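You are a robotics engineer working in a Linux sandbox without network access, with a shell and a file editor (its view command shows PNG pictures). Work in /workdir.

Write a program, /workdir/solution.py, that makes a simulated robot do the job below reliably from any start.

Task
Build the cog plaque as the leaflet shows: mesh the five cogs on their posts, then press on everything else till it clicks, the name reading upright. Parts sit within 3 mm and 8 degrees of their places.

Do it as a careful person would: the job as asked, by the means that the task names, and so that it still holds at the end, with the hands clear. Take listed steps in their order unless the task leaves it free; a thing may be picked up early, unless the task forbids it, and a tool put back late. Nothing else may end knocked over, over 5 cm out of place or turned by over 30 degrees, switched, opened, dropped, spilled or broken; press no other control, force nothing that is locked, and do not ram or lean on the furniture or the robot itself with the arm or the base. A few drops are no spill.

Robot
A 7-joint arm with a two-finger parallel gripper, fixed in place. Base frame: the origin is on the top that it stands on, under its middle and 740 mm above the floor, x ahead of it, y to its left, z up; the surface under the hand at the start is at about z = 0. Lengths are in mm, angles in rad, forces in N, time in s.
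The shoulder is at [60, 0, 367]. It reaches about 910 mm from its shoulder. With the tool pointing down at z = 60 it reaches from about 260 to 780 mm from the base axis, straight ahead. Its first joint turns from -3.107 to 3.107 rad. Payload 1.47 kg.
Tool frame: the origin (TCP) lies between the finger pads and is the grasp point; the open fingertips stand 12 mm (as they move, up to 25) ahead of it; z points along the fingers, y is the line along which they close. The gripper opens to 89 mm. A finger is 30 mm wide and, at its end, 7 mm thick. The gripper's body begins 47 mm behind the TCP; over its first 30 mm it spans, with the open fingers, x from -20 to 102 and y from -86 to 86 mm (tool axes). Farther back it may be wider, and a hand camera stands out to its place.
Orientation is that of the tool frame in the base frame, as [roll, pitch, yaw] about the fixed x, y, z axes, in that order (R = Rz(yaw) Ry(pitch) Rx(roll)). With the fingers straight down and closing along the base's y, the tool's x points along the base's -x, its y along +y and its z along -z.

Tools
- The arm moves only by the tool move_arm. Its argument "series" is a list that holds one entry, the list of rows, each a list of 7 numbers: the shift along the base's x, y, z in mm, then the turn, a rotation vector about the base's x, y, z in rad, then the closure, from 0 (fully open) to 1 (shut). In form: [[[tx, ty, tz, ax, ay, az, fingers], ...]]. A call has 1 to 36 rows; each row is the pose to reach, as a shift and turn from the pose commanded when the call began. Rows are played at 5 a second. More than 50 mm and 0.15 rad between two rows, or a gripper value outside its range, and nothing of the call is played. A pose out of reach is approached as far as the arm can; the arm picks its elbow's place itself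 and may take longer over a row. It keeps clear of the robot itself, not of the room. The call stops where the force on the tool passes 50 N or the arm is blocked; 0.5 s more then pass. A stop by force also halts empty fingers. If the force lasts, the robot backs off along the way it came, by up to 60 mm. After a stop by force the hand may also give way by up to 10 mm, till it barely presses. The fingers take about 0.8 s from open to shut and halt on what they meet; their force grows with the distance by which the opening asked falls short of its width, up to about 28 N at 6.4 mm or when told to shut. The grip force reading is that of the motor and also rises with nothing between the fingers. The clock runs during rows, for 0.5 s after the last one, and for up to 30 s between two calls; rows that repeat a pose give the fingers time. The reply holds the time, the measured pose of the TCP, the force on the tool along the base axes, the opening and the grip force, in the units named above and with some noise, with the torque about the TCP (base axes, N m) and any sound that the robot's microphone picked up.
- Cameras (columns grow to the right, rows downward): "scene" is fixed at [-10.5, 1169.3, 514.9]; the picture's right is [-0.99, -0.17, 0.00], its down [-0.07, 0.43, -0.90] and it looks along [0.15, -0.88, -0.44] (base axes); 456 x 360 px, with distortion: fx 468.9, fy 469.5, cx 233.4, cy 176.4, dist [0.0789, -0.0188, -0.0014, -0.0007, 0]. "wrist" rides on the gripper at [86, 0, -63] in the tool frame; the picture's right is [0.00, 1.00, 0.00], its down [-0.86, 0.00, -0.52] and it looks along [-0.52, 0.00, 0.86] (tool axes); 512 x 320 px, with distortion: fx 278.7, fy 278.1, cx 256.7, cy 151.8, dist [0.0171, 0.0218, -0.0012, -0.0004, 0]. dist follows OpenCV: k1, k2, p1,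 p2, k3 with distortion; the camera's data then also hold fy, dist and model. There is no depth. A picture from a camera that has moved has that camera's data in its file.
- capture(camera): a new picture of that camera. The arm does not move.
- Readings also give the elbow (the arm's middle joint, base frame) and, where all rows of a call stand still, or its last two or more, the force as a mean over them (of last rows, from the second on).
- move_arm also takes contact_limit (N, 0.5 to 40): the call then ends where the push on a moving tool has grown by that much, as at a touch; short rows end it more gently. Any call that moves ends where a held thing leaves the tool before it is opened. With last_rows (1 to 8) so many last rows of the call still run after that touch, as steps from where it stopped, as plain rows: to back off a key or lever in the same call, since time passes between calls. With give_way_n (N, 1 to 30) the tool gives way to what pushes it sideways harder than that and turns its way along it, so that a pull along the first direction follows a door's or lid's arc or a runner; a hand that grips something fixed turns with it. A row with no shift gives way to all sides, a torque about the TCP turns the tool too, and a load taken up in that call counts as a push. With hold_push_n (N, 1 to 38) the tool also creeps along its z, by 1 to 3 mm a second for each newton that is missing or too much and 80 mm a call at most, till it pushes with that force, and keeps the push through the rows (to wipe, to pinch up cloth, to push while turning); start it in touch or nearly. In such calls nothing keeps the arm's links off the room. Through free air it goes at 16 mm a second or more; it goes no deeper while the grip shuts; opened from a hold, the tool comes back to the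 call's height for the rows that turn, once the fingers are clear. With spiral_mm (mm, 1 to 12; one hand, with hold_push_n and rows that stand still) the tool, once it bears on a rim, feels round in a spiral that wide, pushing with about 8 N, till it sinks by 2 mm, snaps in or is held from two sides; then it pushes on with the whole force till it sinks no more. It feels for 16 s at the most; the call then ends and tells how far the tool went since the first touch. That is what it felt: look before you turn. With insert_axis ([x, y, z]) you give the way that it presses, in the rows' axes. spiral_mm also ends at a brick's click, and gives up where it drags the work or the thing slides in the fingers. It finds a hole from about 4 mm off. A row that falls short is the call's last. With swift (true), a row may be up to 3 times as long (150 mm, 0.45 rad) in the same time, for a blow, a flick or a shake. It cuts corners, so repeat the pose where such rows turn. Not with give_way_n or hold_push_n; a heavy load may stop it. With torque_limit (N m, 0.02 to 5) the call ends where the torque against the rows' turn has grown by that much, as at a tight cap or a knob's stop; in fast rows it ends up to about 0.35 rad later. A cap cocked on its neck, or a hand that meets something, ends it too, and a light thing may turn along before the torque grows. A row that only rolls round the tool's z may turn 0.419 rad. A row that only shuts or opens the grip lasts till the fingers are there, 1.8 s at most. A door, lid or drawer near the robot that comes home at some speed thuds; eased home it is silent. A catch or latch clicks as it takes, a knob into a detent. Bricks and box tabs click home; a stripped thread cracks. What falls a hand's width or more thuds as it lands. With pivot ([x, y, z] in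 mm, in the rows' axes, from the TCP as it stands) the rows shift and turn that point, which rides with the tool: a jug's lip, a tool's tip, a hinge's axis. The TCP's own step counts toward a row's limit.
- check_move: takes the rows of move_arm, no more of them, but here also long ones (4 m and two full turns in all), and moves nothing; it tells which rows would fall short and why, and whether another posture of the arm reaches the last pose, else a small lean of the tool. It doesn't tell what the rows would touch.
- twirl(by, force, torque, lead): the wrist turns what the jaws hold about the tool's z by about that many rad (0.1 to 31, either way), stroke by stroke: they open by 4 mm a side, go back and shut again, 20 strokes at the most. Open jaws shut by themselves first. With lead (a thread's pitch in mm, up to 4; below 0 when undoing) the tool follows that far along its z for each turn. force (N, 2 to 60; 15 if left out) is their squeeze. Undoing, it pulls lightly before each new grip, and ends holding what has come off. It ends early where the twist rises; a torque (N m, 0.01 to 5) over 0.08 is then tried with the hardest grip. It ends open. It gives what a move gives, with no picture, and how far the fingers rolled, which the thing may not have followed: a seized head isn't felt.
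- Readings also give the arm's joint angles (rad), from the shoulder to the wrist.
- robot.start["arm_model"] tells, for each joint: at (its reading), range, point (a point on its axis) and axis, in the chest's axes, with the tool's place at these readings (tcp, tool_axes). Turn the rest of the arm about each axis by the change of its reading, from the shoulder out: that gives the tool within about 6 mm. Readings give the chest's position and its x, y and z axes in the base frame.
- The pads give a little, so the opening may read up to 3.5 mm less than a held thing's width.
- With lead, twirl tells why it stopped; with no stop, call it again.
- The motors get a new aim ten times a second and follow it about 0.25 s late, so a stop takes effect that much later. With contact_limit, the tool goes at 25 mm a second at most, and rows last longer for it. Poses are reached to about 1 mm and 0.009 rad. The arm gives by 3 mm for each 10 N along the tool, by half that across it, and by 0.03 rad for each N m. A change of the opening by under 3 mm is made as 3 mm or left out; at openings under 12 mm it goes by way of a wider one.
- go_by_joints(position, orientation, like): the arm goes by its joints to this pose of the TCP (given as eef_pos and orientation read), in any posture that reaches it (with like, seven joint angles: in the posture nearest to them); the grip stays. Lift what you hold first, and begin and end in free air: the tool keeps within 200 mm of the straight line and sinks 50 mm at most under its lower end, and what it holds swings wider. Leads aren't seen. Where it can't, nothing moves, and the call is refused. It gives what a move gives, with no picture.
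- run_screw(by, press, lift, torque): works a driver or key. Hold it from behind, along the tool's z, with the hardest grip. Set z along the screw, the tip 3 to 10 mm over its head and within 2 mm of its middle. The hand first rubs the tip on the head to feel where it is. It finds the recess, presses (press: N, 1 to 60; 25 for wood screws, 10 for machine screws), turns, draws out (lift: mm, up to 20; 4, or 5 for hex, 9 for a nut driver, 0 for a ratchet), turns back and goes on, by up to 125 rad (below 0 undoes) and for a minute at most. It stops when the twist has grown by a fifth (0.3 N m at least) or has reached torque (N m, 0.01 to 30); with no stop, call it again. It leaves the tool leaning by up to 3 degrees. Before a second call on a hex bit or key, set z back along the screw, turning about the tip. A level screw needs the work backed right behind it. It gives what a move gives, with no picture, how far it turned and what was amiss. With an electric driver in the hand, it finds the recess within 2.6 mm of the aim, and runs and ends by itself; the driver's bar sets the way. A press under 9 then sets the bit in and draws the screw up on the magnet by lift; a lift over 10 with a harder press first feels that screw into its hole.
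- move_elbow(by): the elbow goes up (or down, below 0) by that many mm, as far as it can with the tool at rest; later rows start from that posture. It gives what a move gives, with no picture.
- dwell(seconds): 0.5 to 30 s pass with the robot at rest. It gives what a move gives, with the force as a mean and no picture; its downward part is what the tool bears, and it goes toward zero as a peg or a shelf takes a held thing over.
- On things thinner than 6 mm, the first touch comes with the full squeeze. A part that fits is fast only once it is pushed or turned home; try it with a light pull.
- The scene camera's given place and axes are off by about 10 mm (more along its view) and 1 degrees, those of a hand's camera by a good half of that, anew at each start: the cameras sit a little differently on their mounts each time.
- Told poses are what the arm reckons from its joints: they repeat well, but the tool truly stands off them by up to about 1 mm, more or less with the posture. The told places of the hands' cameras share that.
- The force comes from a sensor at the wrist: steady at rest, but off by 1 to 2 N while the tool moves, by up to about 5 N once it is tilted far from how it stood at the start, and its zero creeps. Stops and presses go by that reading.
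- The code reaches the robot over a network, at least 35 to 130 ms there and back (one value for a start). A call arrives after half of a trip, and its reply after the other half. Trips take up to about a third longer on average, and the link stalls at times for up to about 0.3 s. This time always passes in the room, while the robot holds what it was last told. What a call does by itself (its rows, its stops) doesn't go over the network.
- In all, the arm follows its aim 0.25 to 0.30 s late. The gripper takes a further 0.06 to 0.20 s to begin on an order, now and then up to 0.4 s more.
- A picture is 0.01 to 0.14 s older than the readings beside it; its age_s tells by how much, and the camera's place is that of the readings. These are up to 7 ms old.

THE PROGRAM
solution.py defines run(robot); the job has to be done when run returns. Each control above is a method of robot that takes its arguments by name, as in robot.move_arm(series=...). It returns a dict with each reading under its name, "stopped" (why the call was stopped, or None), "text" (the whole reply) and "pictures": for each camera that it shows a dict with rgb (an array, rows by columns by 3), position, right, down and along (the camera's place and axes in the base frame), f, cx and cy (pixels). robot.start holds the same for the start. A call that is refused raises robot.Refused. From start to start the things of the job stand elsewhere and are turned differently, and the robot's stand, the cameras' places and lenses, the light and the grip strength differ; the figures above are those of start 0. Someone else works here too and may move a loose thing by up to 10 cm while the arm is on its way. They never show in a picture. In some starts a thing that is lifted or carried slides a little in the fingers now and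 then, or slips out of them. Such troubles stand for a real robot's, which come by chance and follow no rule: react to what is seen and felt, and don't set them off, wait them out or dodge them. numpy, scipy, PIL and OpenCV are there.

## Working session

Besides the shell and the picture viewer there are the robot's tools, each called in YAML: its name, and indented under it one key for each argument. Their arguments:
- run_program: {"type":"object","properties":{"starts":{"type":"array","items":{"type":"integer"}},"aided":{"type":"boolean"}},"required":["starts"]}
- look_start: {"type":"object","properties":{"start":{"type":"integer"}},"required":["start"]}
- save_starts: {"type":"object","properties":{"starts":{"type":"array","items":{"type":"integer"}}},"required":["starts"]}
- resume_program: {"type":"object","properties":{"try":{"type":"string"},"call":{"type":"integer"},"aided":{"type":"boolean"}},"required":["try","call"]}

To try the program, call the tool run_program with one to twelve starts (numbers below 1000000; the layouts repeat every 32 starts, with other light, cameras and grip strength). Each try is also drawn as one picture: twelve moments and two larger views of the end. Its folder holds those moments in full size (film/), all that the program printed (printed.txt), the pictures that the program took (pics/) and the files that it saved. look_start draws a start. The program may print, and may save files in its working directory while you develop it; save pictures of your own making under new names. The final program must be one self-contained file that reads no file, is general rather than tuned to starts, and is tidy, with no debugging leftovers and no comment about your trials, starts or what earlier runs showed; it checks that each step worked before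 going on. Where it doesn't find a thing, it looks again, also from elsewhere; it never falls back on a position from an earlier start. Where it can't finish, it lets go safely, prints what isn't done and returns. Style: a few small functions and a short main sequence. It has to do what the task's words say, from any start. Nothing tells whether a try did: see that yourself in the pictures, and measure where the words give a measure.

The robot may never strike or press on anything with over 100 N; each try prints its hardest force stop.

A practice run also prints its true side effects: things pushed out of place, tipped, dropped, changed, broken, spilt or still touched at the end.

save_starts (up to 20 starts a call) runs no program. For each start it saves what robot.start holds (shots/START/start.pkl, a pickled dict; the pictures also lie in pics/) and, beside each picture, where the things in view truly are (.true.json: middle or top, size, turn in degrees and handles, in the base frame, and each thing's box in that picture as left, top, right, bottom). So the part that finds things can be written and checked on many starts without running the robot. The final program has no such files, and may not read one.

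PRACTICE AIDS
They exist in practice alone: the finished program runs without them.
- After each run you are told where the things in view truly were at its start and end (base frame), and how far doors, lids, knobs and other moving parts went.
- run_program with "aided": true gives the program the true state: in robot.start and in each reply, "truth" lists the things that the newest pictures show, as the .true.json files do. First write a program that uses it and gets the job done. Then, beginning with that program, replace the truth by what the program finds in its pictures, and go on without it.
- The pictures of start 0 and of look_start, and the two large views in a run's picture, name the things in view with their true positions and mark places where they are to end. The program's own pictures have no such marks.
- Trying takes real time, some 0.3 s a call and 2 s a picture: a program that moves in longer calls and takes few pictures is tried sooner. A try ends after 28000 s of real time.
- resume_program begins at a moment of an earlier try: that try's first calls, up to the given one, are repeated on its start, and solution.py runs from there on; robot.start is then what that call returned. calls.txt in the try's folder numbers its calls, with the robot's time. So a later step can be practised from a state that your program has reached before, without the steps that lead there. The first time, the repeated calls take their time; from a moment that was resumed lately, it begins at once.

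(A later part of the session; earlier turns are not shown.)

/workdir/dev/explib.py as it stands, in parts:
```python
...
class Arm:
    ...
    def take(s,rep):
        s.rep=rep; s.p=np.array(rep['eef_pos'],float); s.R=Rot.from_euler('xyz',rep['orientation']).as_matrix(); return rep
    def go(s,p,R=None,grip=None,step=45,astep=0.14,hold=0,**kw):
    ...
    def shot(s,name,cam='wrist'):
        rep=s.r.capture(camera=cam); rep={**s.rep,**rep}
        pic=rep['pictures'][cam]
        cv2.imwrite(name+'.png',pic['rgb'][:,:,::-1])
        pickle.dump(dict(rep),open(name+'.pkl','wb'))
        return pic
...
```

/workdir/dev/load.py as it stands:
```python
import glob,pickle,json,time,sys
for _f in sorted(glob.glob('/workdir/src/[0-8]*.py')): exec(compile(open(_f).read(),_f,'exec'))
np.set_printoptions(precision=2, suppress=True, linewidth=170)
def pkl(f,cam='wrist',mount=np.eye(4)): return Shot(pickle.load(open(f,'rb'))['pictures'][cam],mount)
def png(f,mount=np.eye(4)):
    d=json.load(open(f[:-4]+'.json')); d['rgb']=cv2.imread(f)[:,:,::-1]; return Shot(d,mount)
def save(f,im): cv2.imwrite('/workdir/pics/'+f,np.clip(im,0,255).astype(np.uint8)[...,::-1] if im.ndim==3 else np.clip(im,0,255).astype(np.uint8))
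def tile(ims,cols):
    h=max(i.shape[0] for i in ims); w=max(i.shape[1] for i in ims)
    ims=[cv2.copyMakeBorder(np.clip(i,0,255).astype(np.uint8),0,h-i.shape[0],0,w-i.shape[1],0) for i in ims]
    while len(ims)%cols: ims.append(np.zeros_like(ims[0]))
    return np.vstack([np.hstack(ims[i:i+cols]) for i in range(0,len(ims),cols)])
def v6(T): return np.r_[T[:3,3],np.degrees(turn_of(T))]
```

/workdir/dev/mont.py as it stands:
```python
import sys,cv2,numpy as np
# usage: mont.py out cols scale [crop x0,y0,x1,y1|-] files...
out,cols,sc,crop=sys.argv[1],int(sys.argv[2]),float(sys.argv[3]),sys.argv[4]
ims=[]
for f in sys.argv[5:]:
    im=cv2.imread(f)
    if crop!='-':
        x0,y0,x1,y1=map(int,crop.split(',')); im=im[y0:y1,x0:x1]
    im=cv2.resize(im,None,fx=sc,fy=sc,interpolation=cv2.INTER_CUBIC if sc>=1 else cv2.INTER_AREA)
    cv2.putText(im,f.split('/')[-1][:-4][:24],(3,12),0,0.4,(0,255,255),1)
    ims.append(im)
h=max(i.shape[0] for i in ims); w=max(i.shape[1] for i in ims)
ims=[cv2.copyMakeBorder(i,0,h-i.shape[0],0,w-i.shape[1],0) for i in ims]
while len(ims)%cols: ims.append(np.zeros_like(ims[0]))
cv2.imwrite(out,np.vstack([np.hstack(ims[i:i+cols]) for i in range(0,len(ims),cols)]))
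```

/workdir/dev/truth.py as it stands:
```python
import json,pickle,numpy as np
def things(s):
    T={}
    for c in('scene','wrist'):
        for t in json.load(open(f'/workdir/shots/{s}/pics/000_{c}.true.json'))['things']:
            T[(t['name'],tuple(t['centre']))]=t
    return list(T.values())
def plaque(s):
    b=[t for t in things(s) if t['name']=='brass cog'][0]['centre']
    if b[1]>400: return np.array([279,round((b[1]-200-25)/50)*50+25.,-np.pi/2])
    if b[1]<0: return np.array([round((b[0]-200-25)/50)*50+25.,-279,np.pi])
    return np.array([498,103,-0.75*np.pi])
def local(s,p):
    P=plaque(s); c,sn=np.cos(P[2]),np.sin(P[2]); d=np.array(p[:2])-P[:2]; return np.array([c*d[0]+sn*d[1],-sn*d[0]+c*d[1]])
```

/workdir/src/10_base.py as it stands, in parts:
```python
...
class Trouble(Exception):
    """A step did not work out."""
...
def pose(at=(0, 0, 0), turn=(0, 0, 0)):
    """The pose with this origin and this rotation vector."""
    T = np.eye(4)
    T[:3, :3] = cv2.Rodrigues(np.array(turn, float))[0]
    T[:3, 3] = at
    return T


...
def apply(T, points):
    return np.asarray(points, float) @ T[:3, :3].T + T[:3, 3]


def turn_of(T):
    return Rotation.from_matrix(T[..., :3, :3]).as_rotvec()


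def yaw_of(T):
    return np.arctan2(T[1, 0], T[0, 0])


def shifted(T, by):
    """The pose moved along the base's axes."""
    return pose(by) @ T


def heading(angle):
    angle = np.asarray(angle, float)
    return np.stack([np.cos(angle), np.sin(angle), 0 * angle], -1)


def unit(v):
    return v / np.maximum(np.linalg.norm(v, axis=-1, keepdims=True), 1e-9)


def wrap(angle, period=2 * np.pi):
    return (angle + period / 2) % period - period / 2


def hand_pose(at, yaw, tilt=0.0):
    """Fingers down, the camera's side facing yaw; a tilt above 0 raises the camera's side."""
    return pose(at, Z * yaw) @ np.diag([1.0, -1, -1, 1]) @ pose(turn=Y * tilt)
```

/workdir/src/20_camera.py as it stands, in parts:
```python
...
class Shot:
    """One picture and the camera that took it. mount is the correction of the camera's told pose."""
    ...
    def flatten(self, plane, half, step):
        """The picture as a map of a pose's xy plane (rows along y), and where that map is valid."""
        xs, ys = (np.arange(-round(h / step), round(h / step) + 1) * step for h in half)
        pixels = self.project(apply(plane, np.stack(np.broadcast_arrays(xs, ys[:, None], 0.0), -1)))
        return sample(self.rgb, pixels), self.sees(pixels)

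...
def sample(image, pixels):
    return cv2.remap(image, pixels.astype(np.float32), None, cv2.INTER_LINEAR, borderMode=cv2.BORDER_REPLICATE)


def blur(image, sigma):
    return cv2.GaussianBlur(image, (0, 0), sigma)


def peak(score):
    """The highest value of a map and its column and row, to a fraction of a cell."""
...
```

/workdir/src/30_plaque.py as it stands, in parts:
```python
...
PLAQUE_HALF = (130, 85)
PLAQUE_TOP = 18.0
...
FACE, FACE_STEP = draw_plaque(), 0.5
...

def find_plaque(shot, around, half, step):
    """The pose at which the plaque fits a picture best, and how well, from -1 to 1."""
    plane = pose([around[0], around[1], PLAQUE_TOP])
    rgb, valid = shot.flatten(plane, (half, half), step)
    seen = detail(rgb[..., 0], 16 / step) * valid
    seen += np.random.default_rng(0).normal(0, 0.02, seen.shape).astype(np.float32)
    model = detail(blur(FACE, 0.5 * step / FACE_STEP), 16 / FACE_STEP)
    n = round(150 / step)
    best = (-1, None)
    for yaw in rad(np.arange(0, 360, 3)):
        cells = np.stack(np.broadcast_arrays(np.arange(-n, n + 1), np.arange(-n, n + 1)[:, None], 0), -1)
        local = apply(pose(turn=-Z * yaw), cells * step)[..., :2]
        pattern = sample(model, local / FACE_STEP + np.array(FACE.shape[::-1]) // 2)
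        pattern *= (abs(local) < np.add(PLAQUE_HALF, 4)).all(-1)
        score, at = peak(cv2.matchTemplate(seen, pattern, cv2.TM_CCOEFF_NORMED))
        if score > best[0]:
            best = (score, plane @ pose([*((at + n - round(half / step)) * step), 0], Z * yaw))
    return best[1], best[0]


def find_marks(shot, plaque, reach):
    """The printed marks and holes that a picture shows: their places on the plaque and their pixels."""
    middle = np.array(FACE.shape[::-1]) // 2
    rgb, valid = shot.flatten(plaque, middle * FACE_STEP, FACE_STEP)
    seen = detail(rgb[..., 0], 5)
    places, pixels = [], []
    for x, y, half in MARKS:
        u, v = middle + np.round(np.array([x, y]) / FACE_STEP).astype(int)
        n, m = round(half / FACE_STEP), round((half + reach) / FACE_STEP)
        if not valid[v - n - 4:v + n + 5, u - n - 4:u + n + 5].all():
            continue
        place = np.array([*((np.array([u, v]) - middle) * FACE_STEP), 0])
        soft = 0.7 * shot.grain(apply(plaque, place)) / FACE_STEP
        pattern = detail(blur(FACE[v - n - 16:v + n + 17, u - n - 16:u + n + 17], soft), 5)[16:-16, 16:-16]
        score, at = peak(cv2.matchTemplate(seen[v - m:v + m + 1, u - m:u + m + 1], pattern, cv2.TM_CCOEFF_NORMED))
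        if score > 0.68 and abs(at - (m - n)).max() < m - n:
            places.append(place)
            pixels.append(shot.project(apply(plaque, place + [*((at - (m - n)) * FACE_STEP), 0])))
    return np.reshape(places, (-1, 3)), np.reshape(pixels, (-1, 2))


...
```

```bash
cd /workdir/dev; python3 - <<'E'
import re
f='/workdir/src/30_plaque.py'; s=open(f).read()
old=s[s.index('def find_plaque'):s.index('def find_marks')]
new='''def find_plaque(shot, around, half, step):
    """The pose at which the plaque fits a picture best, and how well, from -1 to 1."""
    plane = pose([around[0], around[1], PLAQUE_TOP])
    rgb, valid = shot.flatten(plane, (half, half), step)
    level = np.log(rgb[..., 0] + 25)
    seen = np.where(valid, level, np.median(level)) + np.random.default_rng(0).normal(0, 0.05, level.shape)
    model = blur(np.log(FACE + 25), 0.6 * step / FACE_STEP)
    n = round(170 / step)
    cells = np.stack(np.broadcast_arrays(np.arange(-n, n + 1), np.arange(-n, n + 1)[:, None], 0), -1)
    best = (-1, None)
    for yaw in rad(np.arange(0, 360, 3)):
        local = apply(pose(turn=-Z * yaw), cells * step)[..., :2]
        pattern = sample(model, local / FACE_STEP + np.array(FACE.shape[::-1]) // 2)
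        inside = (abs(local) < np.add(PLAQUE_HALF, 12)).all(-1)
        pattern = (pattern - pattern[inside].mean()) * inside
        window = inside.astype(np.float32)
        match, total, power = (cv2.matchTemplate(image.astype(np.float32), kernel, cv2.TM_CCORR)
                               for image, kernel in ((seen, pattern), (seen - 5, window), ((seen - 5) ** 2, window)))
        spread = np.sqrt(np.maximum(power - total ** 2 / window.sum(), 1) * (pattern ** 2).sum())
        score, at = peak((match / spread).astype(np.float32))
        if score > best[0]:
            best = (score, plane @ pose([*((at + n - round(half / step)) * step), 0], Z * yaw))
    return best[1], best[0]


'''
open(f,'w').write(s.replace(old,new))
E
cat > a5.py <<'E'
from load import *
import truth
t=time.time()
for s in range(32):
    sh=pkl(f'../shots/{s}/start.pkl','scene'); P,sc=find_plaque(sh,(150,0),750,5); T=truth.plaque(s)
    print(s,round(sc,2),(P[:2,3]-T[:2]).round(),round(np.degrees(wrap(yaw_of(P)-T[2]))),end=' | ')
print(time.time()-t)
S=[pkl(f'../runs/007_start0/c{i}.pkl') for i in range(14)]
t=time.time()
for s in S: P,sc=find_plaque(s,(300,250),260,2); print(v6(P)[[0,1,5]],round(sc,2),end=' | ')
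print(time.time()-t)
E
python3 a5.py
```

```text
0 0.73 [ 16. -87.] 0 | 1 0.82 [ 37. -10.] 0 | 2 0.85 [ 12. -14.] 0 | 3 0.73 [28. 74.] -180 | 4 0.72 [ 50. -47.] -180 | 5 0.86 [-9.  2.] -3 | 6 0.82 [-11.  45.] 0 | 7 0.87 [28.  8.] 3 | 8 0.83 [13.  4.] 0 | 9 0.82 [26.  9.] 0 | 10 0.76 [46. 15.] 0 | 11 0.7 [ 57. -61.] 0 | 12 0.82 [-14. -50.] -3 | 13 0.81 [-5. 14.] 0 | 14 0.76 [ 18. -47.] 0 | 15 0.85 [16.  1.] 0 | 16 0.83 [-14.  11.] 0 | 17 0.83 [  3. -27.] 3 | 18 0.88 [-8. 27.] 0 | 19 0.85 [17. 12.] 0 | 20 0.84 [ 12. -10.] -3 | 21 0.77 [ 13. -27.] 0 | 22 0.88 [-15.  -4.] 0 | 23 0.79 [-37.  53.] 0 | 24 0.83 [22. 13.] 0 | 25 0.83 [-20.  46.] 0 | 26 0.81 [-15.  30.] 0 | 27 0.83 [-18. -18.] 0 | 28 0.83 [-3. -0.] 0 | 29 0.81 [ 25. -36.] 0 | 30 0.78 [-16. -57.] -3 | 31 0.82 [-5. 40.] -180 | 11.972060441970825
[289.01 276.14 -90.  ] 0.78 | [287.52 274.57 -90.  ] 0.9 | [284.55 285.7  -90.  ] 0.79 | [279.6  283.98 -90.  ] 0.84 | [279.4  287.54 -90.  ] 0.71 | [272.2 282.8 -90. ] 0.85 | [269.3  275.04 -90.  ] 0.83 | [271.98 276.11 -90.  ] 0.77 | [271.27 276.06 -90.  ] 0.72 | [271.14 267.62 -90.  ] 0.81 | [278.69 265.07 -90.  ] 0.78 | [278.57 266.69 -90.  ] 0.82 | [283.59 266.08 -90.  ] 0.78 | [286.41 270.2  -90.  ] 0.84 | 10.433914422988892
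```

```bash
cd /workdir/dev; cat >> load.py <<'E'
def tool_of(rep): 
    T=np.eye(4); T[:3,:3]=Rotation.from_euler('xyz',rep['orientation']).as_matrix(); T[:3,3]=rep['eef_pos']; return T
def gridded(im,half,step,every=5,lab=10):
    im=np.ascontiguousarray(np.clip(im[::-1],0,255).astype(np.uint8)); h,w=im.shape[:2]
    for x in range(-int(half[0]//every)*every,int(half[0])+1,every):
        for y in range(-int(half[1]//every)*every,int(half[1])+1,every):
            u,v=int(round(w//2+x/step)),int(round(h//2-y/step)); cv2.circle(im,(u,v),1 if x and y else 2,(0,255,0),-1)
            if x%lab==0 and y==0: cv2.putText(im,str(x),(u-8,10),0,.35,(255,255,0))
            if y%lab==0 and x==0: cv2.putText(im,str(y),(0,v+3),0,.35,(255,255,0))
    return im
E
cat > a6.py <<'E'
from load import *
M,Q=pickle.load(open('cal0.pkl','rb'))
ims=[]
for n in ('g0','g80'):
    f=f'../runs/005_start0/{n}.pkl'; s=pkl(f,mount=M); T=tool_of(pickle.load(open(f,'rb')))
    print(v6(inv(T)@s.told), (inv(T)@s.told)[:3,:3].round(4))
    pl=T@pose([15,0,0]); pl[:3,:3]=T[:3,:3]@np.array([[0,0,-1],[1,0,0],[0,-1,0.]])
    pl=pl@pose([40 if n=='g0' else 10,0,0])
    im,_=s.flatten(pl,(40,35),0.15); ims.append(gridded(im*2,(40,35),0.15))
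# side profiles
def side(f,c,yaw,half=(22,14)):
    s=pkl(f,mount=M); ax=heading(rad(yaw)); n=unit(s.eye-c); n=unit(n-ax*(n@ax)); pl=np.eye(4); pl[:3,:3]=np.c_[ax,np.cross(n,ax),n]; pl[:3,3]=c
    return gridded(s.flatten(pl,half,0.083)[0]*1.2,half,0.083)
R='../runs/005_start0/'
ims2=[side(R+'pin.pkl',np.array([288.7,27,13.5]),67),side(R+'knob.pkl',np.array([342.7,28,12.5]),124),side(R+'cap.pkl',np.array([430.7,35,10]),0),side('../runs/007_start0/v1.pkl',np.array([342.7,28,12.5]),124)]
save('a.png',tile(ims+ims2,2))
E
python3 a6.py
```

```text
[ 84.96  -0.23 -62.92 -24.36 -24.4   87.54] [[ 0.   -0.86 -0.52]
 [ 1.    0.   -0.  ]
 [ 0.   -0.52  0.86]]
[ 84.96  -0.23 -62.92 -24.36 -24.4   87.55] [[ 0.   -0.86 -0.52]
 [ 1.    0.   -0.  ]
 [ 0.   -0.52  0.86]]
```

View /workdir/pics/a.png

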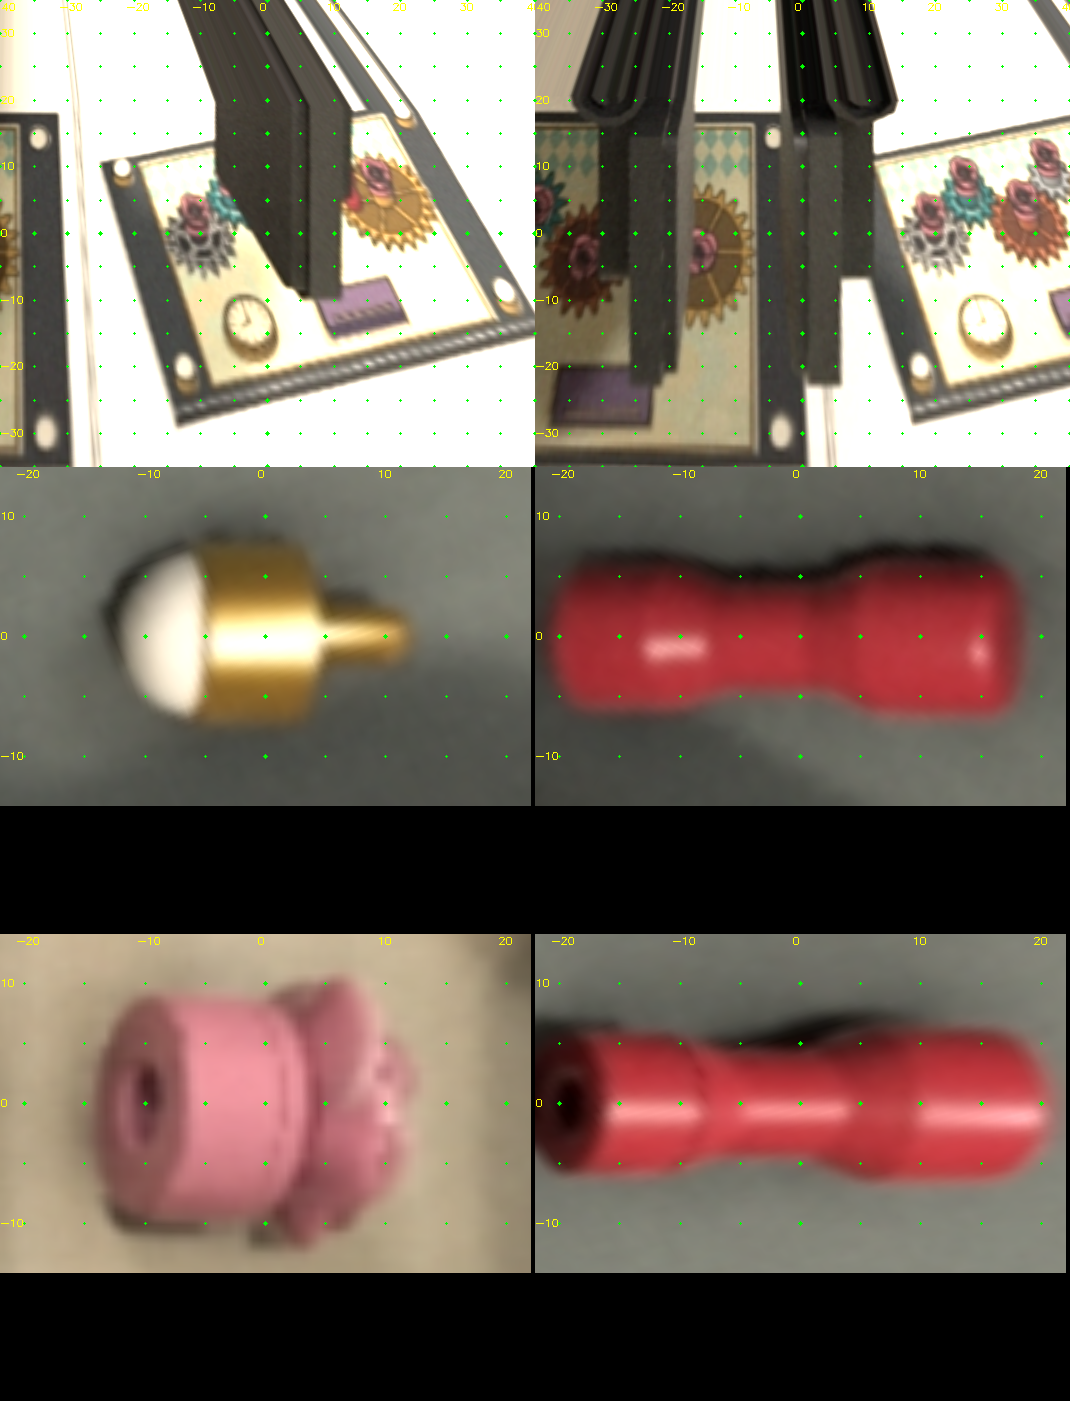

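```bash
cd /workdir/src; cat > 50_arm.py <<'E'

# ---------------------------------------------------------------- the arm

FULL_GAP = 88.7


def tip_reach(gap):
    """How far the fingertips stand ahead of the TCP."""
    return np.interp(gap, [0, 15, 24, 36, 53, 71, FULL_GAP], [24.8, 25.2, 25.0, 24.4, 22.4, 18.4, 12.2])


def lattice(xs, ys, zs, radius):
    points = np.stack(np.meshgrid(xs, ys, zs), -1).reshape(-1, 3)
    return np.c_[points, np.full(len(points), radius)]


def hand_balls(gap):
    """The hand as balls (x, y, z, radius) in the tool's frame."""
    tip, side = tip_reach(gap), np.array([-1, 1])
    inner = gap / 2
    return np.vstack([
        lattice(np.linspace(-14, 14, 7), np.outer([inner + 1, inner + 6], side).ravel(), [tip - 1], 1),
        lattice(np.linspace(-11.5, 11.5, 5), side * (inner + 3.5), tip - np.array([6, 12]), 3.5),
        lattice([-9.5, 0, 9.5], side * (inner + 6), tip - np.array([20, 28, 36]), 6.5),
        lattice([-7, 7], side * (inner + 9), [tip - 46], 11),
        lattice([-6, 6], side * (inner + 18), [tip - 60], 15),
        lattice([-6, 6], side * (inner + 27), [tip - 78], 17),
        lattice([-8, 8], [-36, -12, 12, 36], [-61], 16),
        lattice([-10, 10], [-28, 0, 28], [-88, -120], 28),
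        lattice([-49], [-18, 0, 18], [-88, -106, -124], 9),
        lattice([48, 64, 78], [0], [0], 9) + np.array([[0, 0, -100, 0], [0, 0, -88, 0], [0, 0, -78, 0]]),
        lattice([90], [-5, 5], [-69], 23),
        lattice([0], [0], [-160, -200, -245], 50)])


class Chain:
    """The arm's kinematics."""

    def __init__(self, start):
        model, chest = start["arm_model"], np.array(start["chest position"])
        self.rest = np.array(model["at"])
        self.limits = np.array(model["range"]).T + [[0.06], [-0.06]]
        self.points, self.axes = np.array(model["point"]) + chest, unit(np.array(model["axis"]))
        self.tool = pose(model["tcp"] + chest, Rotation.from_matrix(np.transpose(model["tool_axes"])).as_rotvec())
        self.cross = np.cross(np.eye(3), self.axes[:, None])

    def forward(self, joints):
        """For rows of joint angles: the tool's poses, and the joints' points and axes."""
        angles = (np.atleast_2d(joints) - self.rest)[..., None, None]
        turns = np.eye(3) + np.sin(angles) * self.cross + (1 - np.cos(angles)) * (self.cross @ self.cross)
        T = np.tile(np.eye(4), (len(angles), 1, 1))
        points, axes = np.empty((2, len(angles), 7, 3))
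        for j in range(7):
            points[:, j] = T[:, :3, :3] @ self.points[j] + T[:, :3, 3]
            axes[:, j] = T[:, :3, :3] @ self.axes[j]
            T[:, :3, :3] = T[:, :3, :3] @ turns[:, j]
            T[:, :3, 3] = points[:, j] - T[:, :3, :3] @ self.points[j]
        return T @ self.tool, points, axes

    def solve(self, target, seeds=None):
        """The elbow-up postures that reach a pose."""
        if seeds is None:
            out = target[:3, 3] - 200 * target[:3, 2] - self.points[0]
            if np.linalg.norm(out - [0, 0, 0]) > 740:
                return np.zeros((0, 7))
            seeds = [[np.arctan2(out[1], out[0]), 0.3, 0, 1.9, twist, bend, 0]
                     for twist, bend in ((0, 1), (1.4, 1), (-1.4, 1), (2.6, 0.7), (-2.6, 0.7), (0, -0.6), (2.6, -0.6), (-2.6, -0.6))]
        joints = np.array(seeds, float).reshape(-1, 7)
        for _ in range(30):
            T, points, axes = self.forward(joints)
            error = np.c_[(target[:3, 3] - T[:, :3, 3]) / 300, turn_of(target @ inv(T))]
            if abs(error).max() < 3e-4:
                break
            J = np.concatenate([np.cross(axes, T[:, None, :3, 3] - points) / 300, axes], 2)
            J[:, 2] = 0
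            step = (J @ np.linalg.solve(J.transpose(0, 2, 1) @ J + 5e-4 * np.eye(6), error[..., None]))[..., 0]
            joints += step / np.maximum(1, abs(step[:, :6]).max(1) / 0.5)[:, None]
            joints[:, :6] = np.clip(joints[:, :6], *self.limits[:, :6])
        joints[:, 6] = wrap(joints[:, 6])
        return joints[(abs(error).max(1) < 2e-3) & (abs(joints[:, 6]) < self.limits[1, 6])]

    def balls(self, joints):
        """For rows of joint angles: the forearm and the wrist as balls."""
        T, points, axes = self.forward(joints)
        wrist, ahead, across = points[:, 5], axes[:, 4], axes[:, 5]
        flange = T[:, :3, 3] - 245 * T[:, :3, 2]
        centres = ([wrist + across * k for k in (-35, 0, 35)] + [(wrist + flange) / 2]
                   + [wrist - ahead * k for k in (70, 140, 210, 280, 340)] + [points[:, 3]])
        radii = [52, 52, 52, 52, 62, 62, 58, 58, 62, 70]
        return np.concatenate([np.stack(centres, 1), np.broadcast_to(np.c_[radii], (len(T), len(radii), 1))], 2)


class Arm:
    """The robot's controls, with the latest readings."""

    def __init__(self, robot):
        self.robot, self.chain = robot, Chain(robot.start)
        self.mount, self.closure, self.clicks = np.eye(4), 0.0, 0
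        self.read(robot.start)

    def read(self, reply):
        self.pose = pose(reply["eef_pos"], Rotation.from_euler("xyz", reply["orientation"]).as_rotvec())
        self.joints = np.array(reply["joint angles"])
        self.gap = reply["finger_gap"]
        self.force = np.array(reply.get("mean force", reply["contact_force"]))
        self.clicks += "click" in reply["text"]
        self.reply = reply
        return reply["stopped"]

    def rows(self, target, step):
        shift, turn = target[:3, 3] - self.pose[:3, 3], turn_of(target @ inv(self.pose))
        count = int(np.clip(np.ceil(max(np.linalg.norm(shift) / step, np.linalg.norm(turn) / 0.13)), 1, 34))
        return [[*map(float, np.r_[shift, turn] * k / count), self.closure] for k in range(1, count + 1)]

    def line(self, target, step=25, rest=0, **options):
        """Go straight to a pose. Returns why the move was stopped, or None."""
        rows = self.rows(target, step)
        return self.read(self.robot.move_arm(series=[rows + rows[-1:] * rest], **options))

    def settle(self, target, **options):
        """Go straight to a pose and take out what is left of the error."""
        for _ in range(3):
            stopped = self.line(target, **options)
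            off = inv(target) @ self.pose
            if stopped or (np.linalg.norm(off[:3, 3]) < 0.25 and np.linalg.norm(turn_of(off)) < 0.006):
                break
        return stopped

    def swing(self, joints, target):
        """Go to a pose by the joints."""
        angles = Rotation.from_matrix(target[:3, :3]).as_euler("xyz")
        return self.read(self.robot.go_by_joints(position=target[:3, 3].tolist(), orientation=angles.tolist(),
                                                 like=joints.tolist()))

    def fingers(self, gap):
        self.closure = float(np.clip(1 - gap / FULL_GAP, 0, 1))
        self.line(self.pose)

    def shot(self, camera="wrist"):
        return Shot(self.robot.capture(camera=camera)["pictures"][camera], self.mount if camera == "wrist" else np.eye(4))

E
cd ../dev; cat > devtail.py <<'E'

# ---- dev only
np.set_printoptions(precision=2, suppress=True, linewidth=200)
def v6(T): return np.r_[T[:3,3],np.degrees(turn_of(T))]
def say(a,tag=''):
    r=a.reply; extra=[l for l in r['text'].split('\n') if not l.startswith(('t:','eef','orient','contact_f','ft_t','finger_','joint','elbow','chest','mean f'))]
    print(tag,'t',r['t'],a.pose[:3,3],'F',a.force,'gap',a.gap,r['finger_force'],extra or '')
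def hop(a,T):
    q=a.chain.solve(T)
    if not len(q): raise Trouble('no ik')
    q=q[np.argmin(abs(q-a.joints).sum(1)+3*(q[:,5]<0))]; a.swing(q,T)
def view_pose(at,yaw,tilt,dist):
    H=hand_pose((0,0,0),yaw,tilt); return shifted(H,np.array(at)-apply(H,np.array([86,0,-63])+dist*np.array([-.52,0,.855])))
def keep(a,name,cam='wrist'):
    s=a.shot(cam); cv2.imwrite(name+'.png',s.rgb[:,:,::-1]); 
    import pickle; pickle.dump((s.__dict__,a.pose,a.gap),open(name+'.pk','wb')); return s
E
cat > e4.py <<'E'
def run(robot):
    a=Arm(robot)
    a.mount=pose([1.09,-5.88,-2.39],rad([.52,-.14,-.7])); P=pose([279.9,275.1,18.5],-Z*np.pi/2)
    c=robot.check_move(series=[[[500,0,0,0,0,0,0.]]]); print({k:v for k,v in c.items() if k not in('pictures','truth')})
    c=robot.check_move(series=[[[5,0,0,0,0,0,0.]]]); print({k:v for k,v in c.items() if k not in('pictures','truth')})
    # stand views
    for i,(at,yaw,tilt) in enumerate([((160,125,100),40,0),((160,-125,100),-10,0),((160,0,100),10,0)]):
        try: hop(a,view_pose(at,rad(yaw),rad(tilt),260)); keep(a,f'stand{i}')
        except Exception as e: print(e)
    yaw=rad(-30)
    g=hand_pose([257.7,465,6+8+25],yaw)
    hop(a,shifted(g,Z*120)); a.fingers(30); hop(a,shifted(g,Z*60)); keep(a,'pre')
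    for k in range(3): a.line(shifted(g,Z*20)); say(a,'settle')
    a.line(g,contact_limit=5); say(a,'down'); a.fingers(0); say(a,'shut'); keep(a,'held0')
    a.line(shifted(g,Z*60)); keep(a,'held1'); say(a)
    post=apply(P,[42.3,31.8,0]); top=hand_pose([post[0],post[1],49+33+4],yaw)
    for off in (0,1,1.5,2,2.5,3,-1,-2,-3):
        T=shifted(top,Y*off); a.settle(T); say(a,f'over {off}')
        if off==0: keep(a,'over')
        a.line(shifted(T,-Z*36),step=4,contact_limit=4); say(a,'  pushed')
        a.line(shifted(a.pose,Z*(T[2,3]-a.pose[2,3])),step=10)
    T=shifted(top,Y*3.5-Z*2); a.settle(T)
    a.line(a.pose,rest=2,hold_push_n=10,spiral_mm=5); say(a,'spiral'); keep(a,'on')
    a.fingers(26); a.line(shifted(a.pose,Z*60)); keep(a,'after')
    # cap
    g=hand_pose([165.7,297,6+2+25],rad(90)); hop(a,shifted(g,Z*70)); a.fingers(36); keep(a,'cappre'); a.settle(shifted(g,Z*25)); a.line(g,contact_limit=5); say(a,'down'); a.fingers(0); say(a,'shut'); keep(a,'capheld0')
    a.line(shifted(g,Z*70)); keep(a,'capheld1')
    top=hand_pose([post[0],post[1],49+27+4],rad(90)); a.line(shifted(top,Z*20))
    for off in (0,1,2,3,-1,-2,-3):
        T=shifted(top,X*off); a.settle(T); say(a,f'over {off}')
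        a.line(shifted(T,-Z*20),step=2,contact_limit=3); say(a,'  pushed')
        a.line(shifted(a.pose,Z*(T[2,3]-a.pose[2,3])),step=10)
    a.settle(top); a.line(shifted(top,-Z*20),step=2,contact_limit=3)
    for k in range(12):
        a.line(shifted(a.pose,-Z*1.0),rest=1); say(a,'  press')
        if a.force[2]>30: break
    a.fingers(34); a.line(shifted(a.pose,Z*60)); keep(a,'capafter')
E
cat > mk.sh <<'E'
#!/bin/sh
cd /workdir; cat src/[0-8]*.py dev/devtail.py dev/$1 > solution.py
E
chmod +x mk.sh; ./mk.sh e4.py
```

```text
(no output)
```

run_program:
  starts: [0]

```text
start 0: the program ran to its end; ended at 150 s after 138 calls; force stops 0; side effects: none; picture: runs/008_start0/film.png
truly, at the start (base frame, mm): brass cog middle [349.0, 475.0, 15.0], turned -90.0 degrees; steel cog middle [274.0, 560.0, 15.0], turned -67.0 degrees; copper cog middle [334.0, 631.0, 15.0], turned 71.0 degrees; teal cog middle [257.0, 465.0, 15.0], turned -21.0 degrees; iron cog middle [232.0, 640.0, 15.0], turned 32.0 degrees; pink rose cap middle [165.0, 297.0, 15.0], turned -69.0 degrees; pink rose cap middle [404.0, 184.0, 15.0], turned 96.0 degrees; pink rose cap middle [120.0, 519.0, 9.0], turned -38.0 degrees; pink rose cap middle [430.0, 35.0, 10.0], turned -68.0 degrees; pink rose cap middle [85.0, 394.0, 9.0], turned 113.0 degrees; pearl pin middle [236.0, -136.0, 7.0], turned 9.0 degrees; pearl pin middle [288.0, 27.0, 13.0], turned -113.0 degrees; pearl pin middle [446.0, -165.0, 8.0], turned 96.0 degrees; pearl pin middle [404.0, -123.0, 7.0], turned -142.0 degrees; crank knob middle [342.0, 28.0, 12.0], turned -56.0 degrees; clock dial middle [315.0, 114.0, 11.0], turned 0.0 degrees
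truly, at the end (base frame, mm): brass cog middle [349.0, 475.0, 15.0], turned -90.0 degrees; steel cog middle [274.0, 560.0, 15.0], turned -67.0 degrees; copper cog middle [334.0, 631.0, 15.0], turned 71.0 degrees; teal cog middle [310.0, 233.0, 33.0], turned -9.0 degrees; iron cog middle [232.0, 640.0, 15.0], turned 32.0 degrees; pink rose cap middle [311.0, 233.0, 51.0], turned -70.0 degrees; pink rose cap middle [405.0, 184.0, 15.0], turned 96.0 degrees; pink rose cap middle [120.0, 519.0, 9.0], turned -38.0 degrees; pink rose cap middle [430.0, 35.0, 10.0], turned -68.0 degrees; pink rose cap middle [85.0, 394.0, 9.0], turned 113.0 degrees; pearl pin middle [236.0, -136.0, 7.0], turned 9.0 degrees; pearl pin middle [291.0, 25.0, 14.0], turned -25.0 degrees; pearl pin middle [446.0, -165.0, 8.0], turned 96.0 degrees; crank knob middle [341.0, 27.0, 12.0], turned -140.0 degrees; clock dial middle [315.0, 114.0, 11.0], turned 0.0 degrees; name plate middle [219.0, 75.0, 11.0], turned -90.0 degrees
2.1  79.5] F [0.1 0.  0.7] gap 23.2 28.1 ["stopped in row 3: the force on the tool changed by as much as was asked; the commanded pose now lies on the row's line, as far along as the tool got"]
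over 2 t 109.4 [314.2 233.5  79.4] F [ 0.3 -0.5  0.7] gap 23.2 27.6 
  pushed t 110.6 [313.8 233.4  79.4] F [-0.1 -0.1  0.6] gap 23.2 27.5 ["stopped in row 3: the force on the tool changed by as much as was asked; the commanded pose now lies on the row's line, as far along as the tool got"]
over 3 t 114.1 [314.4 233.5  80.8] F [0.  0.1 0.2] gap 23.2 28.1 
  pushed t 115.3 [314.2 233.5  79.5] F [-0.1  0.3  1.1] gap 23.2 27.8 ["stopped in row 3: the force on the tool changed by as much as was asked; the commanded pose now lies on the row's line, as far along as the tool got"]
over -1 t 118.8 [310.2 232.6  80.7] F [0.2 0.1 0.1] gap 23.2 27.9 
  pushed t 120.1 [310.3 233.1  77.5] F [-0.4  0.7 -0.1] gap 23.2 28.0 ["stopped in row 4: the force on the tool changed by as much as was asked; the commanded pose now lies on the row's line, as far along as the tool got"]
over -2 t 122.7 [309.5 232.8  79.9] F [ 0.2 -0.1  0.1] gap 23.2 28.0 
  pushed t 124.4 [310.1 233.4  73.7] F [-0.3  1.   0.9] gap 23.2 27.4 ["stopped in row 5: the force on the tool changed by as much as was asked; the commanded pose now lies on the row's line, as far along as the tool got"]
over -3 t 127.9 [309.2 232.3  80.4] F [0.2 0.2 0.2] gap 23.2 27.9 
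  pushed t 129.4 [309.4 233.1  77.2] F [ 0.6  2.9 -0.4] gap 22.9 28.3 ["stopped in row 4: the force on the tool changed by as much as was asked; the commanded pose now lies on the row's line, as far along as the tool got"]
  press t 135.3 [311.  232.7  78.3] F [-1.1  1.9  2.5] gap 22.9 28.1 
  press t 136.4 [311. 233.  78.] F [-3.   0.8  5.5] gap 22.9 27.8 
  press t 137.5 [310.8 233.1  77.7] F [-3.7  1.9  5.8] gap 22.9 27.4 
  press t 138.6 [310.4 233.1  74.9] F [-2.9  2.5  1.4] gap 22.9 28.0 
  press t 139.7 [310.7 233.1  74. ] F [-2.4  2.4  1. ] gap 22.9 27.7 
  press t 140.7 [310.7 233.1  73.6] F [-2.8  2.1  2.5] gap 22.9 27.8 
  press t 141.8 [310.6 233.   73.4] F [-3.4  1.5  5.3] gap 22.9 27.6 
  press t 142.9 [310.7 233.1  73.3] F [-3.7  1.3  5.9] gap 22.9 28.1 
  press t 144.0 [310.3 233.3  72.1] F [-5.   1.5  7.3] gap 22.9 27.9 ['heard: snap']
  press t 145.0 [310.4 233.3  72.1] F [-4.7  0.5  9.7] gap 22.9 28.6 
  press t 146.1 [310.4 233.3  72.1] F [-5.4 -0.2 12.5] gap 22.9 28.1 
  press t 147.2 [310.4 233.4  72. ] F [-6.2 -0.8 15.4] gap 22.9 27.3
```

```bash
cd /workdir; cat $(ls -d runs/*|tail -1)/printed.txt | cut -c1-330 | head -40
```

```text
{'stopped': None, 'text': 'would fall short: row 1 (row 1: the arm is stretched; short by 210.0 mm and 0.0 rad; no clear posture reaches the last pose from here)', 'would fall short': 'row 1 (row 1: the arm is stretched; short by 210.0 mm and 0.0 rad; no clear posture reaches the last pose from here)'}
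{'stopped': None, 'text': 'every row is in reach', 'every row is in reach': ''}
[ WARN:0@3.176] global loadsave.cpp:1063 imwrite_ Unsupported depth image for selected encoder is fallbacked to CV_8U.
settle t 16.0 [257.3 465.9  59.7] F [0.2 0.  0.2] gap 30.1 0.1 
settle t 16.9 [257.5 465.   58.7] F [0.  0.1 0. ] gap 30.1 0.1 
settle t 17.8 [257.6 464.8  58.7] F [ 0.1 -0.3  0.2] gap 30.1 0.0 
down t 19.2 [258.1 464.7  39.3] F [-0.1 -0.2  0.1] gap 30.1 0.2 
shut t 20.5 [258.1 464.7  39.3] F [-0.17 -0.13  0.17] gap 15.5 28.0 
 t 22.0 [257.3 465.   99.6] F [0.1 0.6 0.2] gap 15.5 27.9 
over 0 t 26.5 [311.4 233.4  86.3] F [ 0.2  0.  -0.1] gap 15.5 27.8 
  pushed t 28.0 [311.4 232.3  80.1] F [ 0.3 -0.1 -0.5] gap 15.5 27.9 ["stopped in row 3: the force on the tool changed by as much as was asked; the commanded pose now lies on the row's line, as far along as the tool got"]
over 1 t 31.4 [311.6 234.   85.8] F [-0.3  0.2 -0.2] gap 15.5 27.7 
  pushed t 32.7 [311.6 234.3  81.9] F [0.  0.1 0.1] gap 15.5 27.7 ["stopped in row 3: the force on the tool changed by as much as was asked; the commanded pose now lies on the row's line, as far along as the tool got"]
over 1.5 t 36.2 [311.8 234.5  86.4] F [-0.1  0.  -0.1] gap 15.5 27.8 
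  pushed t 37.5 [311.9 234.6  82. ] F [ 0.5 -0.2  1.2] gap 15.5 27.8 ["stopped in row 3: the force on the tool changed by as much as was asked; the commanded pose now lies on the row's line, as far along as the tool got"]
over 2 t 41.0 [311.9 234.6  85.6] F [ 0.   0.3 -0.2] gap 15.5 27.5 
  pushed t 42.2 [312.1 234.7  81.7] F [ 0.2 -0.3  1. ] gap 15.5 28.2 ["stopped in row 3: the force on the tool changed by as much as was asked; the commanded pose now lies on the row's line, as far along as the tool got"]
over 2.5 t 45.8 [311.5 235.1  85.7] F [ 0.4 -0.1  0.4] gap 15.5 27.9 
  pushed t 47.0 [312.4 235.3  82. ] F [-0.1 -0.2  1. ] gap 16.1 28.0 ["stopped in row 3: the force on the tool changed by as much as was asked; the commanded pose now lies on the row's line, as far along as the tool got"]
over 3 t 50.5 [312.2 235.5  86.3] F [ 0.1 -0.2  0.1] gap 16.1 28.4 
  pushed t 51.8 [312.4 236.1  81.9] F [0.2 0.5 1. ] gap 16.1 28.0 ["stopped in row 3: the force on the tool changed by as much as was asked; the commanded pose now lies on the row's line, as far along as the tool got"]
over -1 t 55.4 [311.8 232.3  86.6] F [ 0.6  0.3 -0.3] gap 16.1 27.7 
  pushed t 58.1 [311.6 231.9  57.1] F [ 0.   0.6 -0.1] gap 15.5 27.9 ["stopped in row 10: the force on the tool changed by as much as was asked; the commanded pose now lies on the row's line, as far along as the tool got"]
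over -2 t 62.1 [311.2 231.3  85.7] F [0.3 0.  0.2] gap 15.5 28.5 
  pushed t 63.9 [311.5 231.8  70.5] F [0.6 0.8 0. ] gap 15.5 28.1 ["stopped in row 6: the force on the tool changed by as much as was asked; the commanded pose now lies on the row's line, as far along as the tool got"]
over -3 t 67.7 [310.8 229.6  85.5] F [-0.1  0.2  0.1] gap 15.5 28.0 
  pushed t 68.9 [310.6 229.2  81.7] F [-0.2  0.1  0.5] gap 15.5 28.1 ["stopped in row 3: the force on the tool changed by as much as was asked; the commanded pose now lies on the row's line, as far along as the tool got"]
spiral t 81.6 [310.9 232.3  56.3] F [-0.03 -0.35  6.11] gap 14.9 27.9 ['the tool went since the first touch: [-0.7, -4.9, -25.4]', 'stopped in row 3: it sank and bears again, or is held from two sides; the commanded pose is now the measured one']
down t 93.0 [165.6 297.   36.4] F [-0.5 -0.8  1.3] gap 36.0 0.0 ["stopped in row 2: the force on the tool changed by as much as was asked; the commanded pose now lies on the row's line, as far along as the tool got"]
shut t 94.7 [165.6 297.3  37.1] F [-0.12 -0.14  1.99] gap 23.2 27.8 
over 0 t 100.0 [311.7 232.8  80.1] F [-0.1  0.2  0.4] gap 23.2 27.8 
  pushed t 101.2 [311.1 232.9  78.5] F [-0.4  0.5  0.6] gap 23.2 28.3 ["stopped in row 3: the force on the tool changed by as much as was asked; the commanded pose now lies on the row's line, as far along as the tool got"]
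over 1 t 104.7 [313.2 232.1  79.6] F [0.1 0.  0. ] gap 23.2 27.9 
  pushed t 105.9 [313.3 232.1  79.5] F [0.1 0.  0.7] gap 23.2 28.1 ["stopped in row 3: the force on the tool changed by as much as was asked; the commanded pose now lies on the row's line, as far along as the tool got"]
over 2 t 109.4 [314.2 233.5  79.4] F [ 0.3 -0.5  0.7] gap 23.2 27.6 
  pushed t 110.6 [313.8 233.4  79.4] F [-0.1 -0.1  0.6] gap 23.2 27.5 ["stopped in row 3: the force on the tool changed by as much as was asked; the commanded pose now lies on the row's line, as far along as the tool got"]
over 3 t 114.1 [314.4 233.5  80.8] F [0.  0.1 0.2] gap 23.2 28.1 
  pushed t 115.3 [314.2 233.5  79.5] F [-0.1  0.3  1.1] gap 23.2 27.8 ["stopped in row 3: the force on the tool changed by as much as was asked; the commanded pose now lies on the row's line, as far along as the tool got"]
over -1 t 118.8 [310.2 232.6  80.7] F [0.2 0.1 0.1] gap 23.2 27.9 
  pushed t 120.1 [310.3 233.1  77.5] F [-0.4  0.7 -0.1] gap 23.2 28.0 ["stopped in row 4: the force on the tool changed by as much as was asked; the commanded pose now lies on the row's line, as far along as the tool got"]
```

```bash
cd /workdir/runs/008_start0; python3 ../../dev/mont.py ../../pics/a.png 3 1.1 - stand0.png stand1.png stand2.png pre.png held1.png over.png cappre.png capheld0.png capafter.png
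```

```text
(no output)
```

View /workdir/pics/a.png

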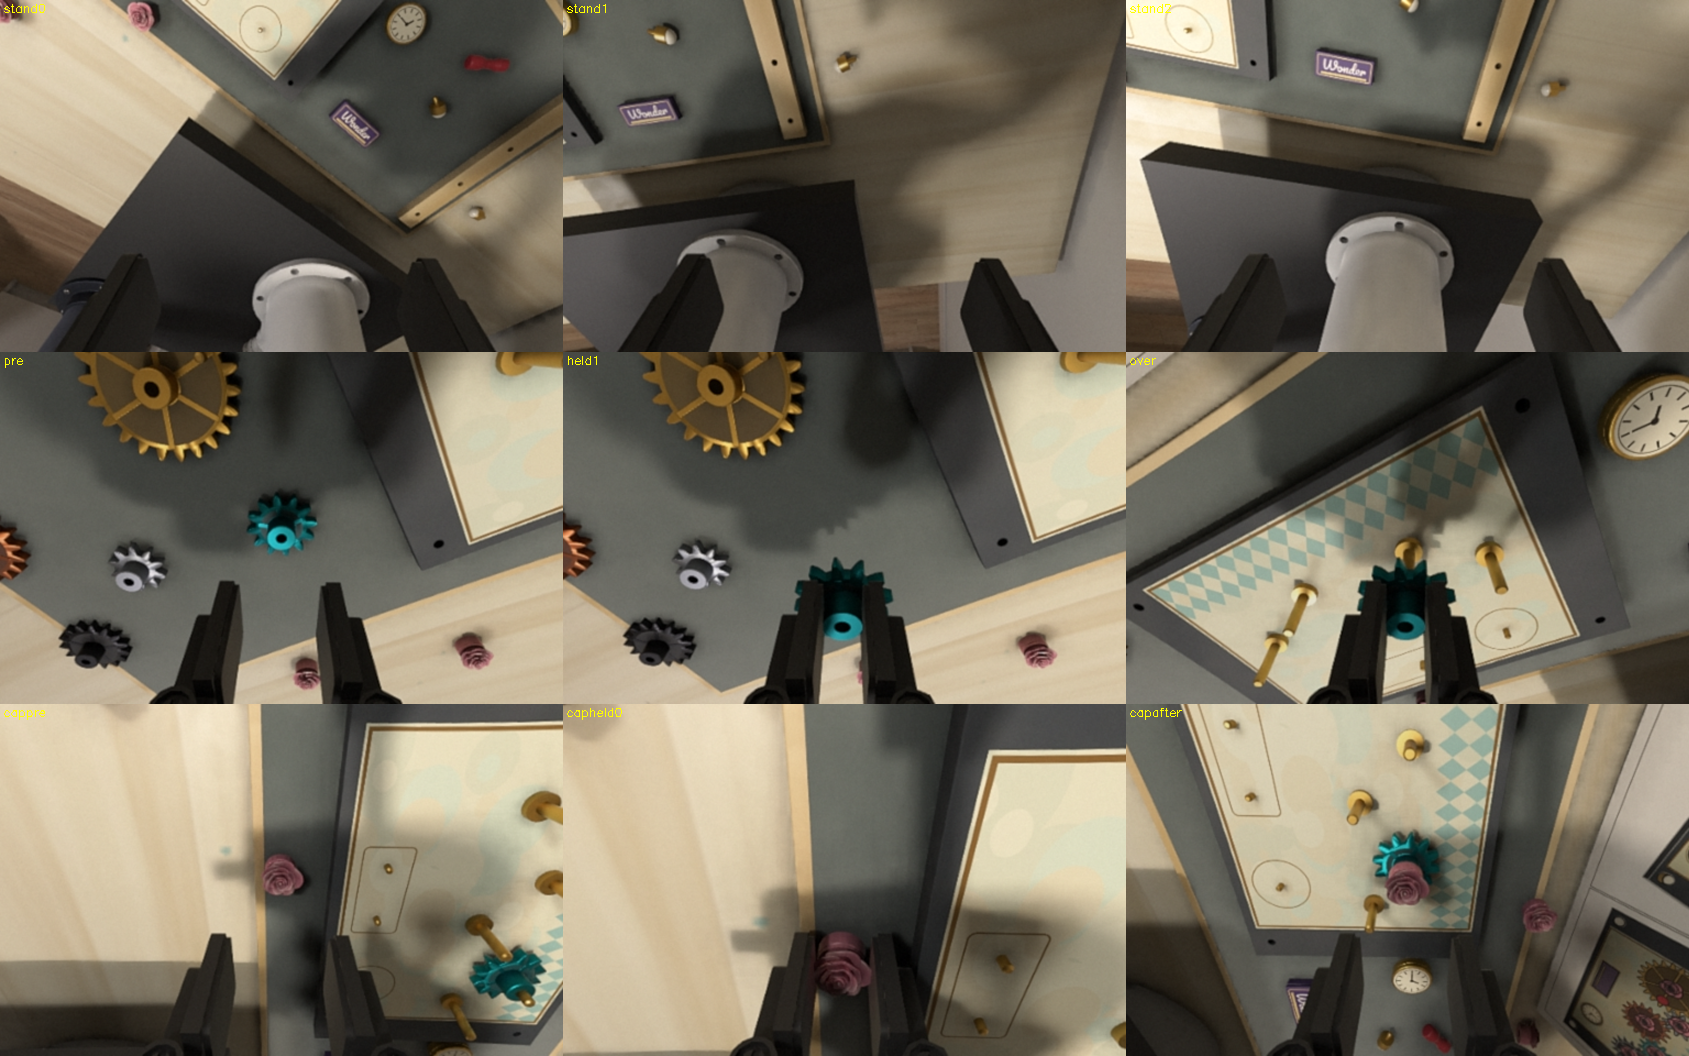

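```bash
cd /workdir/dev; cat >> load.py <<'E'
def pk(f):
    d,T,g=pickle.load(open(f,'rb')); s=Shot.__new__(Shot); s.__dict__.update(d); s.tool=T; s.gap=g; return s
E
cat > a7.py <<'E'
from load import *
M,Q=pickle.load(open('cal0.pkl','rb'))
R='../runs/008_start0/'
S=[pk(R+f'stand{i}.pk') for i in range(3)]
def ray(s,uv):
    from scipy.optimize import fsolve
    d=s.pose[:3,:3]@np.r_[(np.array(uv)-s.middle)/s.focal,1]; return unit(d)
def tri(obs):
    A=sum(np.eye(3)-np.outer(ray(s,u),ray(s,u)) for s,u in obs); b=sum((np.eye(3)-np.outer(ray(s,u),ray(s,u)))@s.eye for s,u in obs); return np.linalg.solve(A,b)
def at(s,uv,z): d=ray(s,uv); return s.eye+d*(z-s.eye[2])/d[2]
k=1/1.1
print(at(S[2],((1141-1126)*k,159*k),100),at(S[2],((1542-1126)*k,221*k),100),tri([(S[2],((1170-1126)*k,142*k)),(S[0],(189*k,118*k))]),tri([(S[2],((1531-1126)*k,199*k)),(S[1],((854-563)*k,180*k))]))
print('table corner',at(S[1],((1057-563)*k,271*k),0), 'pole',at(S[0],(80*k,290*k),105))
def ort(s,c,h,z,yaw=0): return gridded(s.flatten(pose([c[0],c[1],z],Z*rad(yaw)),(h,h),h/195)[0]*1.3,(h,h),h/195)
R5='../runs/005_start0/';R7='../runs/007_start0/'
ims=[ort(pkl(R5+'brass.pkl',mount=M),(349.8,475),40,11.5,-90),ort(pk(R+'pre.pk'),(349.8,475),40,11.5,-90),ort(pkl(R5+'teal.pkl',mount=M),(257.8,465),25,11.5,-21),ort(pkl(R7+'iron.pkl',mount=M),(274.8,560),25,11.5,-67),
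 ort(pkl(R7+'copper.pkl',mount=M),(334.8,631),32,11.5,71),ort(pkl(R7+'iron.pkl',mount=M),(232.8,640),32,11.5,32),ort(pk(R+'over.pk'),(315.8,114),20,16.5,0),ort(pk(R+'stand2.pk'),(219.8,75),32,16.5,-90)]
ims+= [ort(pkl(R5+'teal.pkl',mount=M),(257.8,465),12,23.5,-21),ort(pkl(R7+'iron.pkl',mount=M),(274.8,560),12,23.5,-67)]
for n,b in (('held1',(200,170,310,280)),('capafter',(200,100,310,210))):
    s=pk(R+n+'.pk'); ims.append(cv2.resize(s.rgb[b[1]:b[3],b[0]:b[2]]*1.4,(391,391),interpolation=cv2.INTER_CUBIC))
save('a.png',tile(ims,4))
E
python3 a7.py
```

```text
[139.11 219.24 100.  ] [ 137.39 -132.11  100.  ] [141.39 214.43  71.23] [ 139.8  -130.99   70.11]
table corner [-115.06 -402.92    0.  ] pole [-89.4  198.69 105.  ]
```

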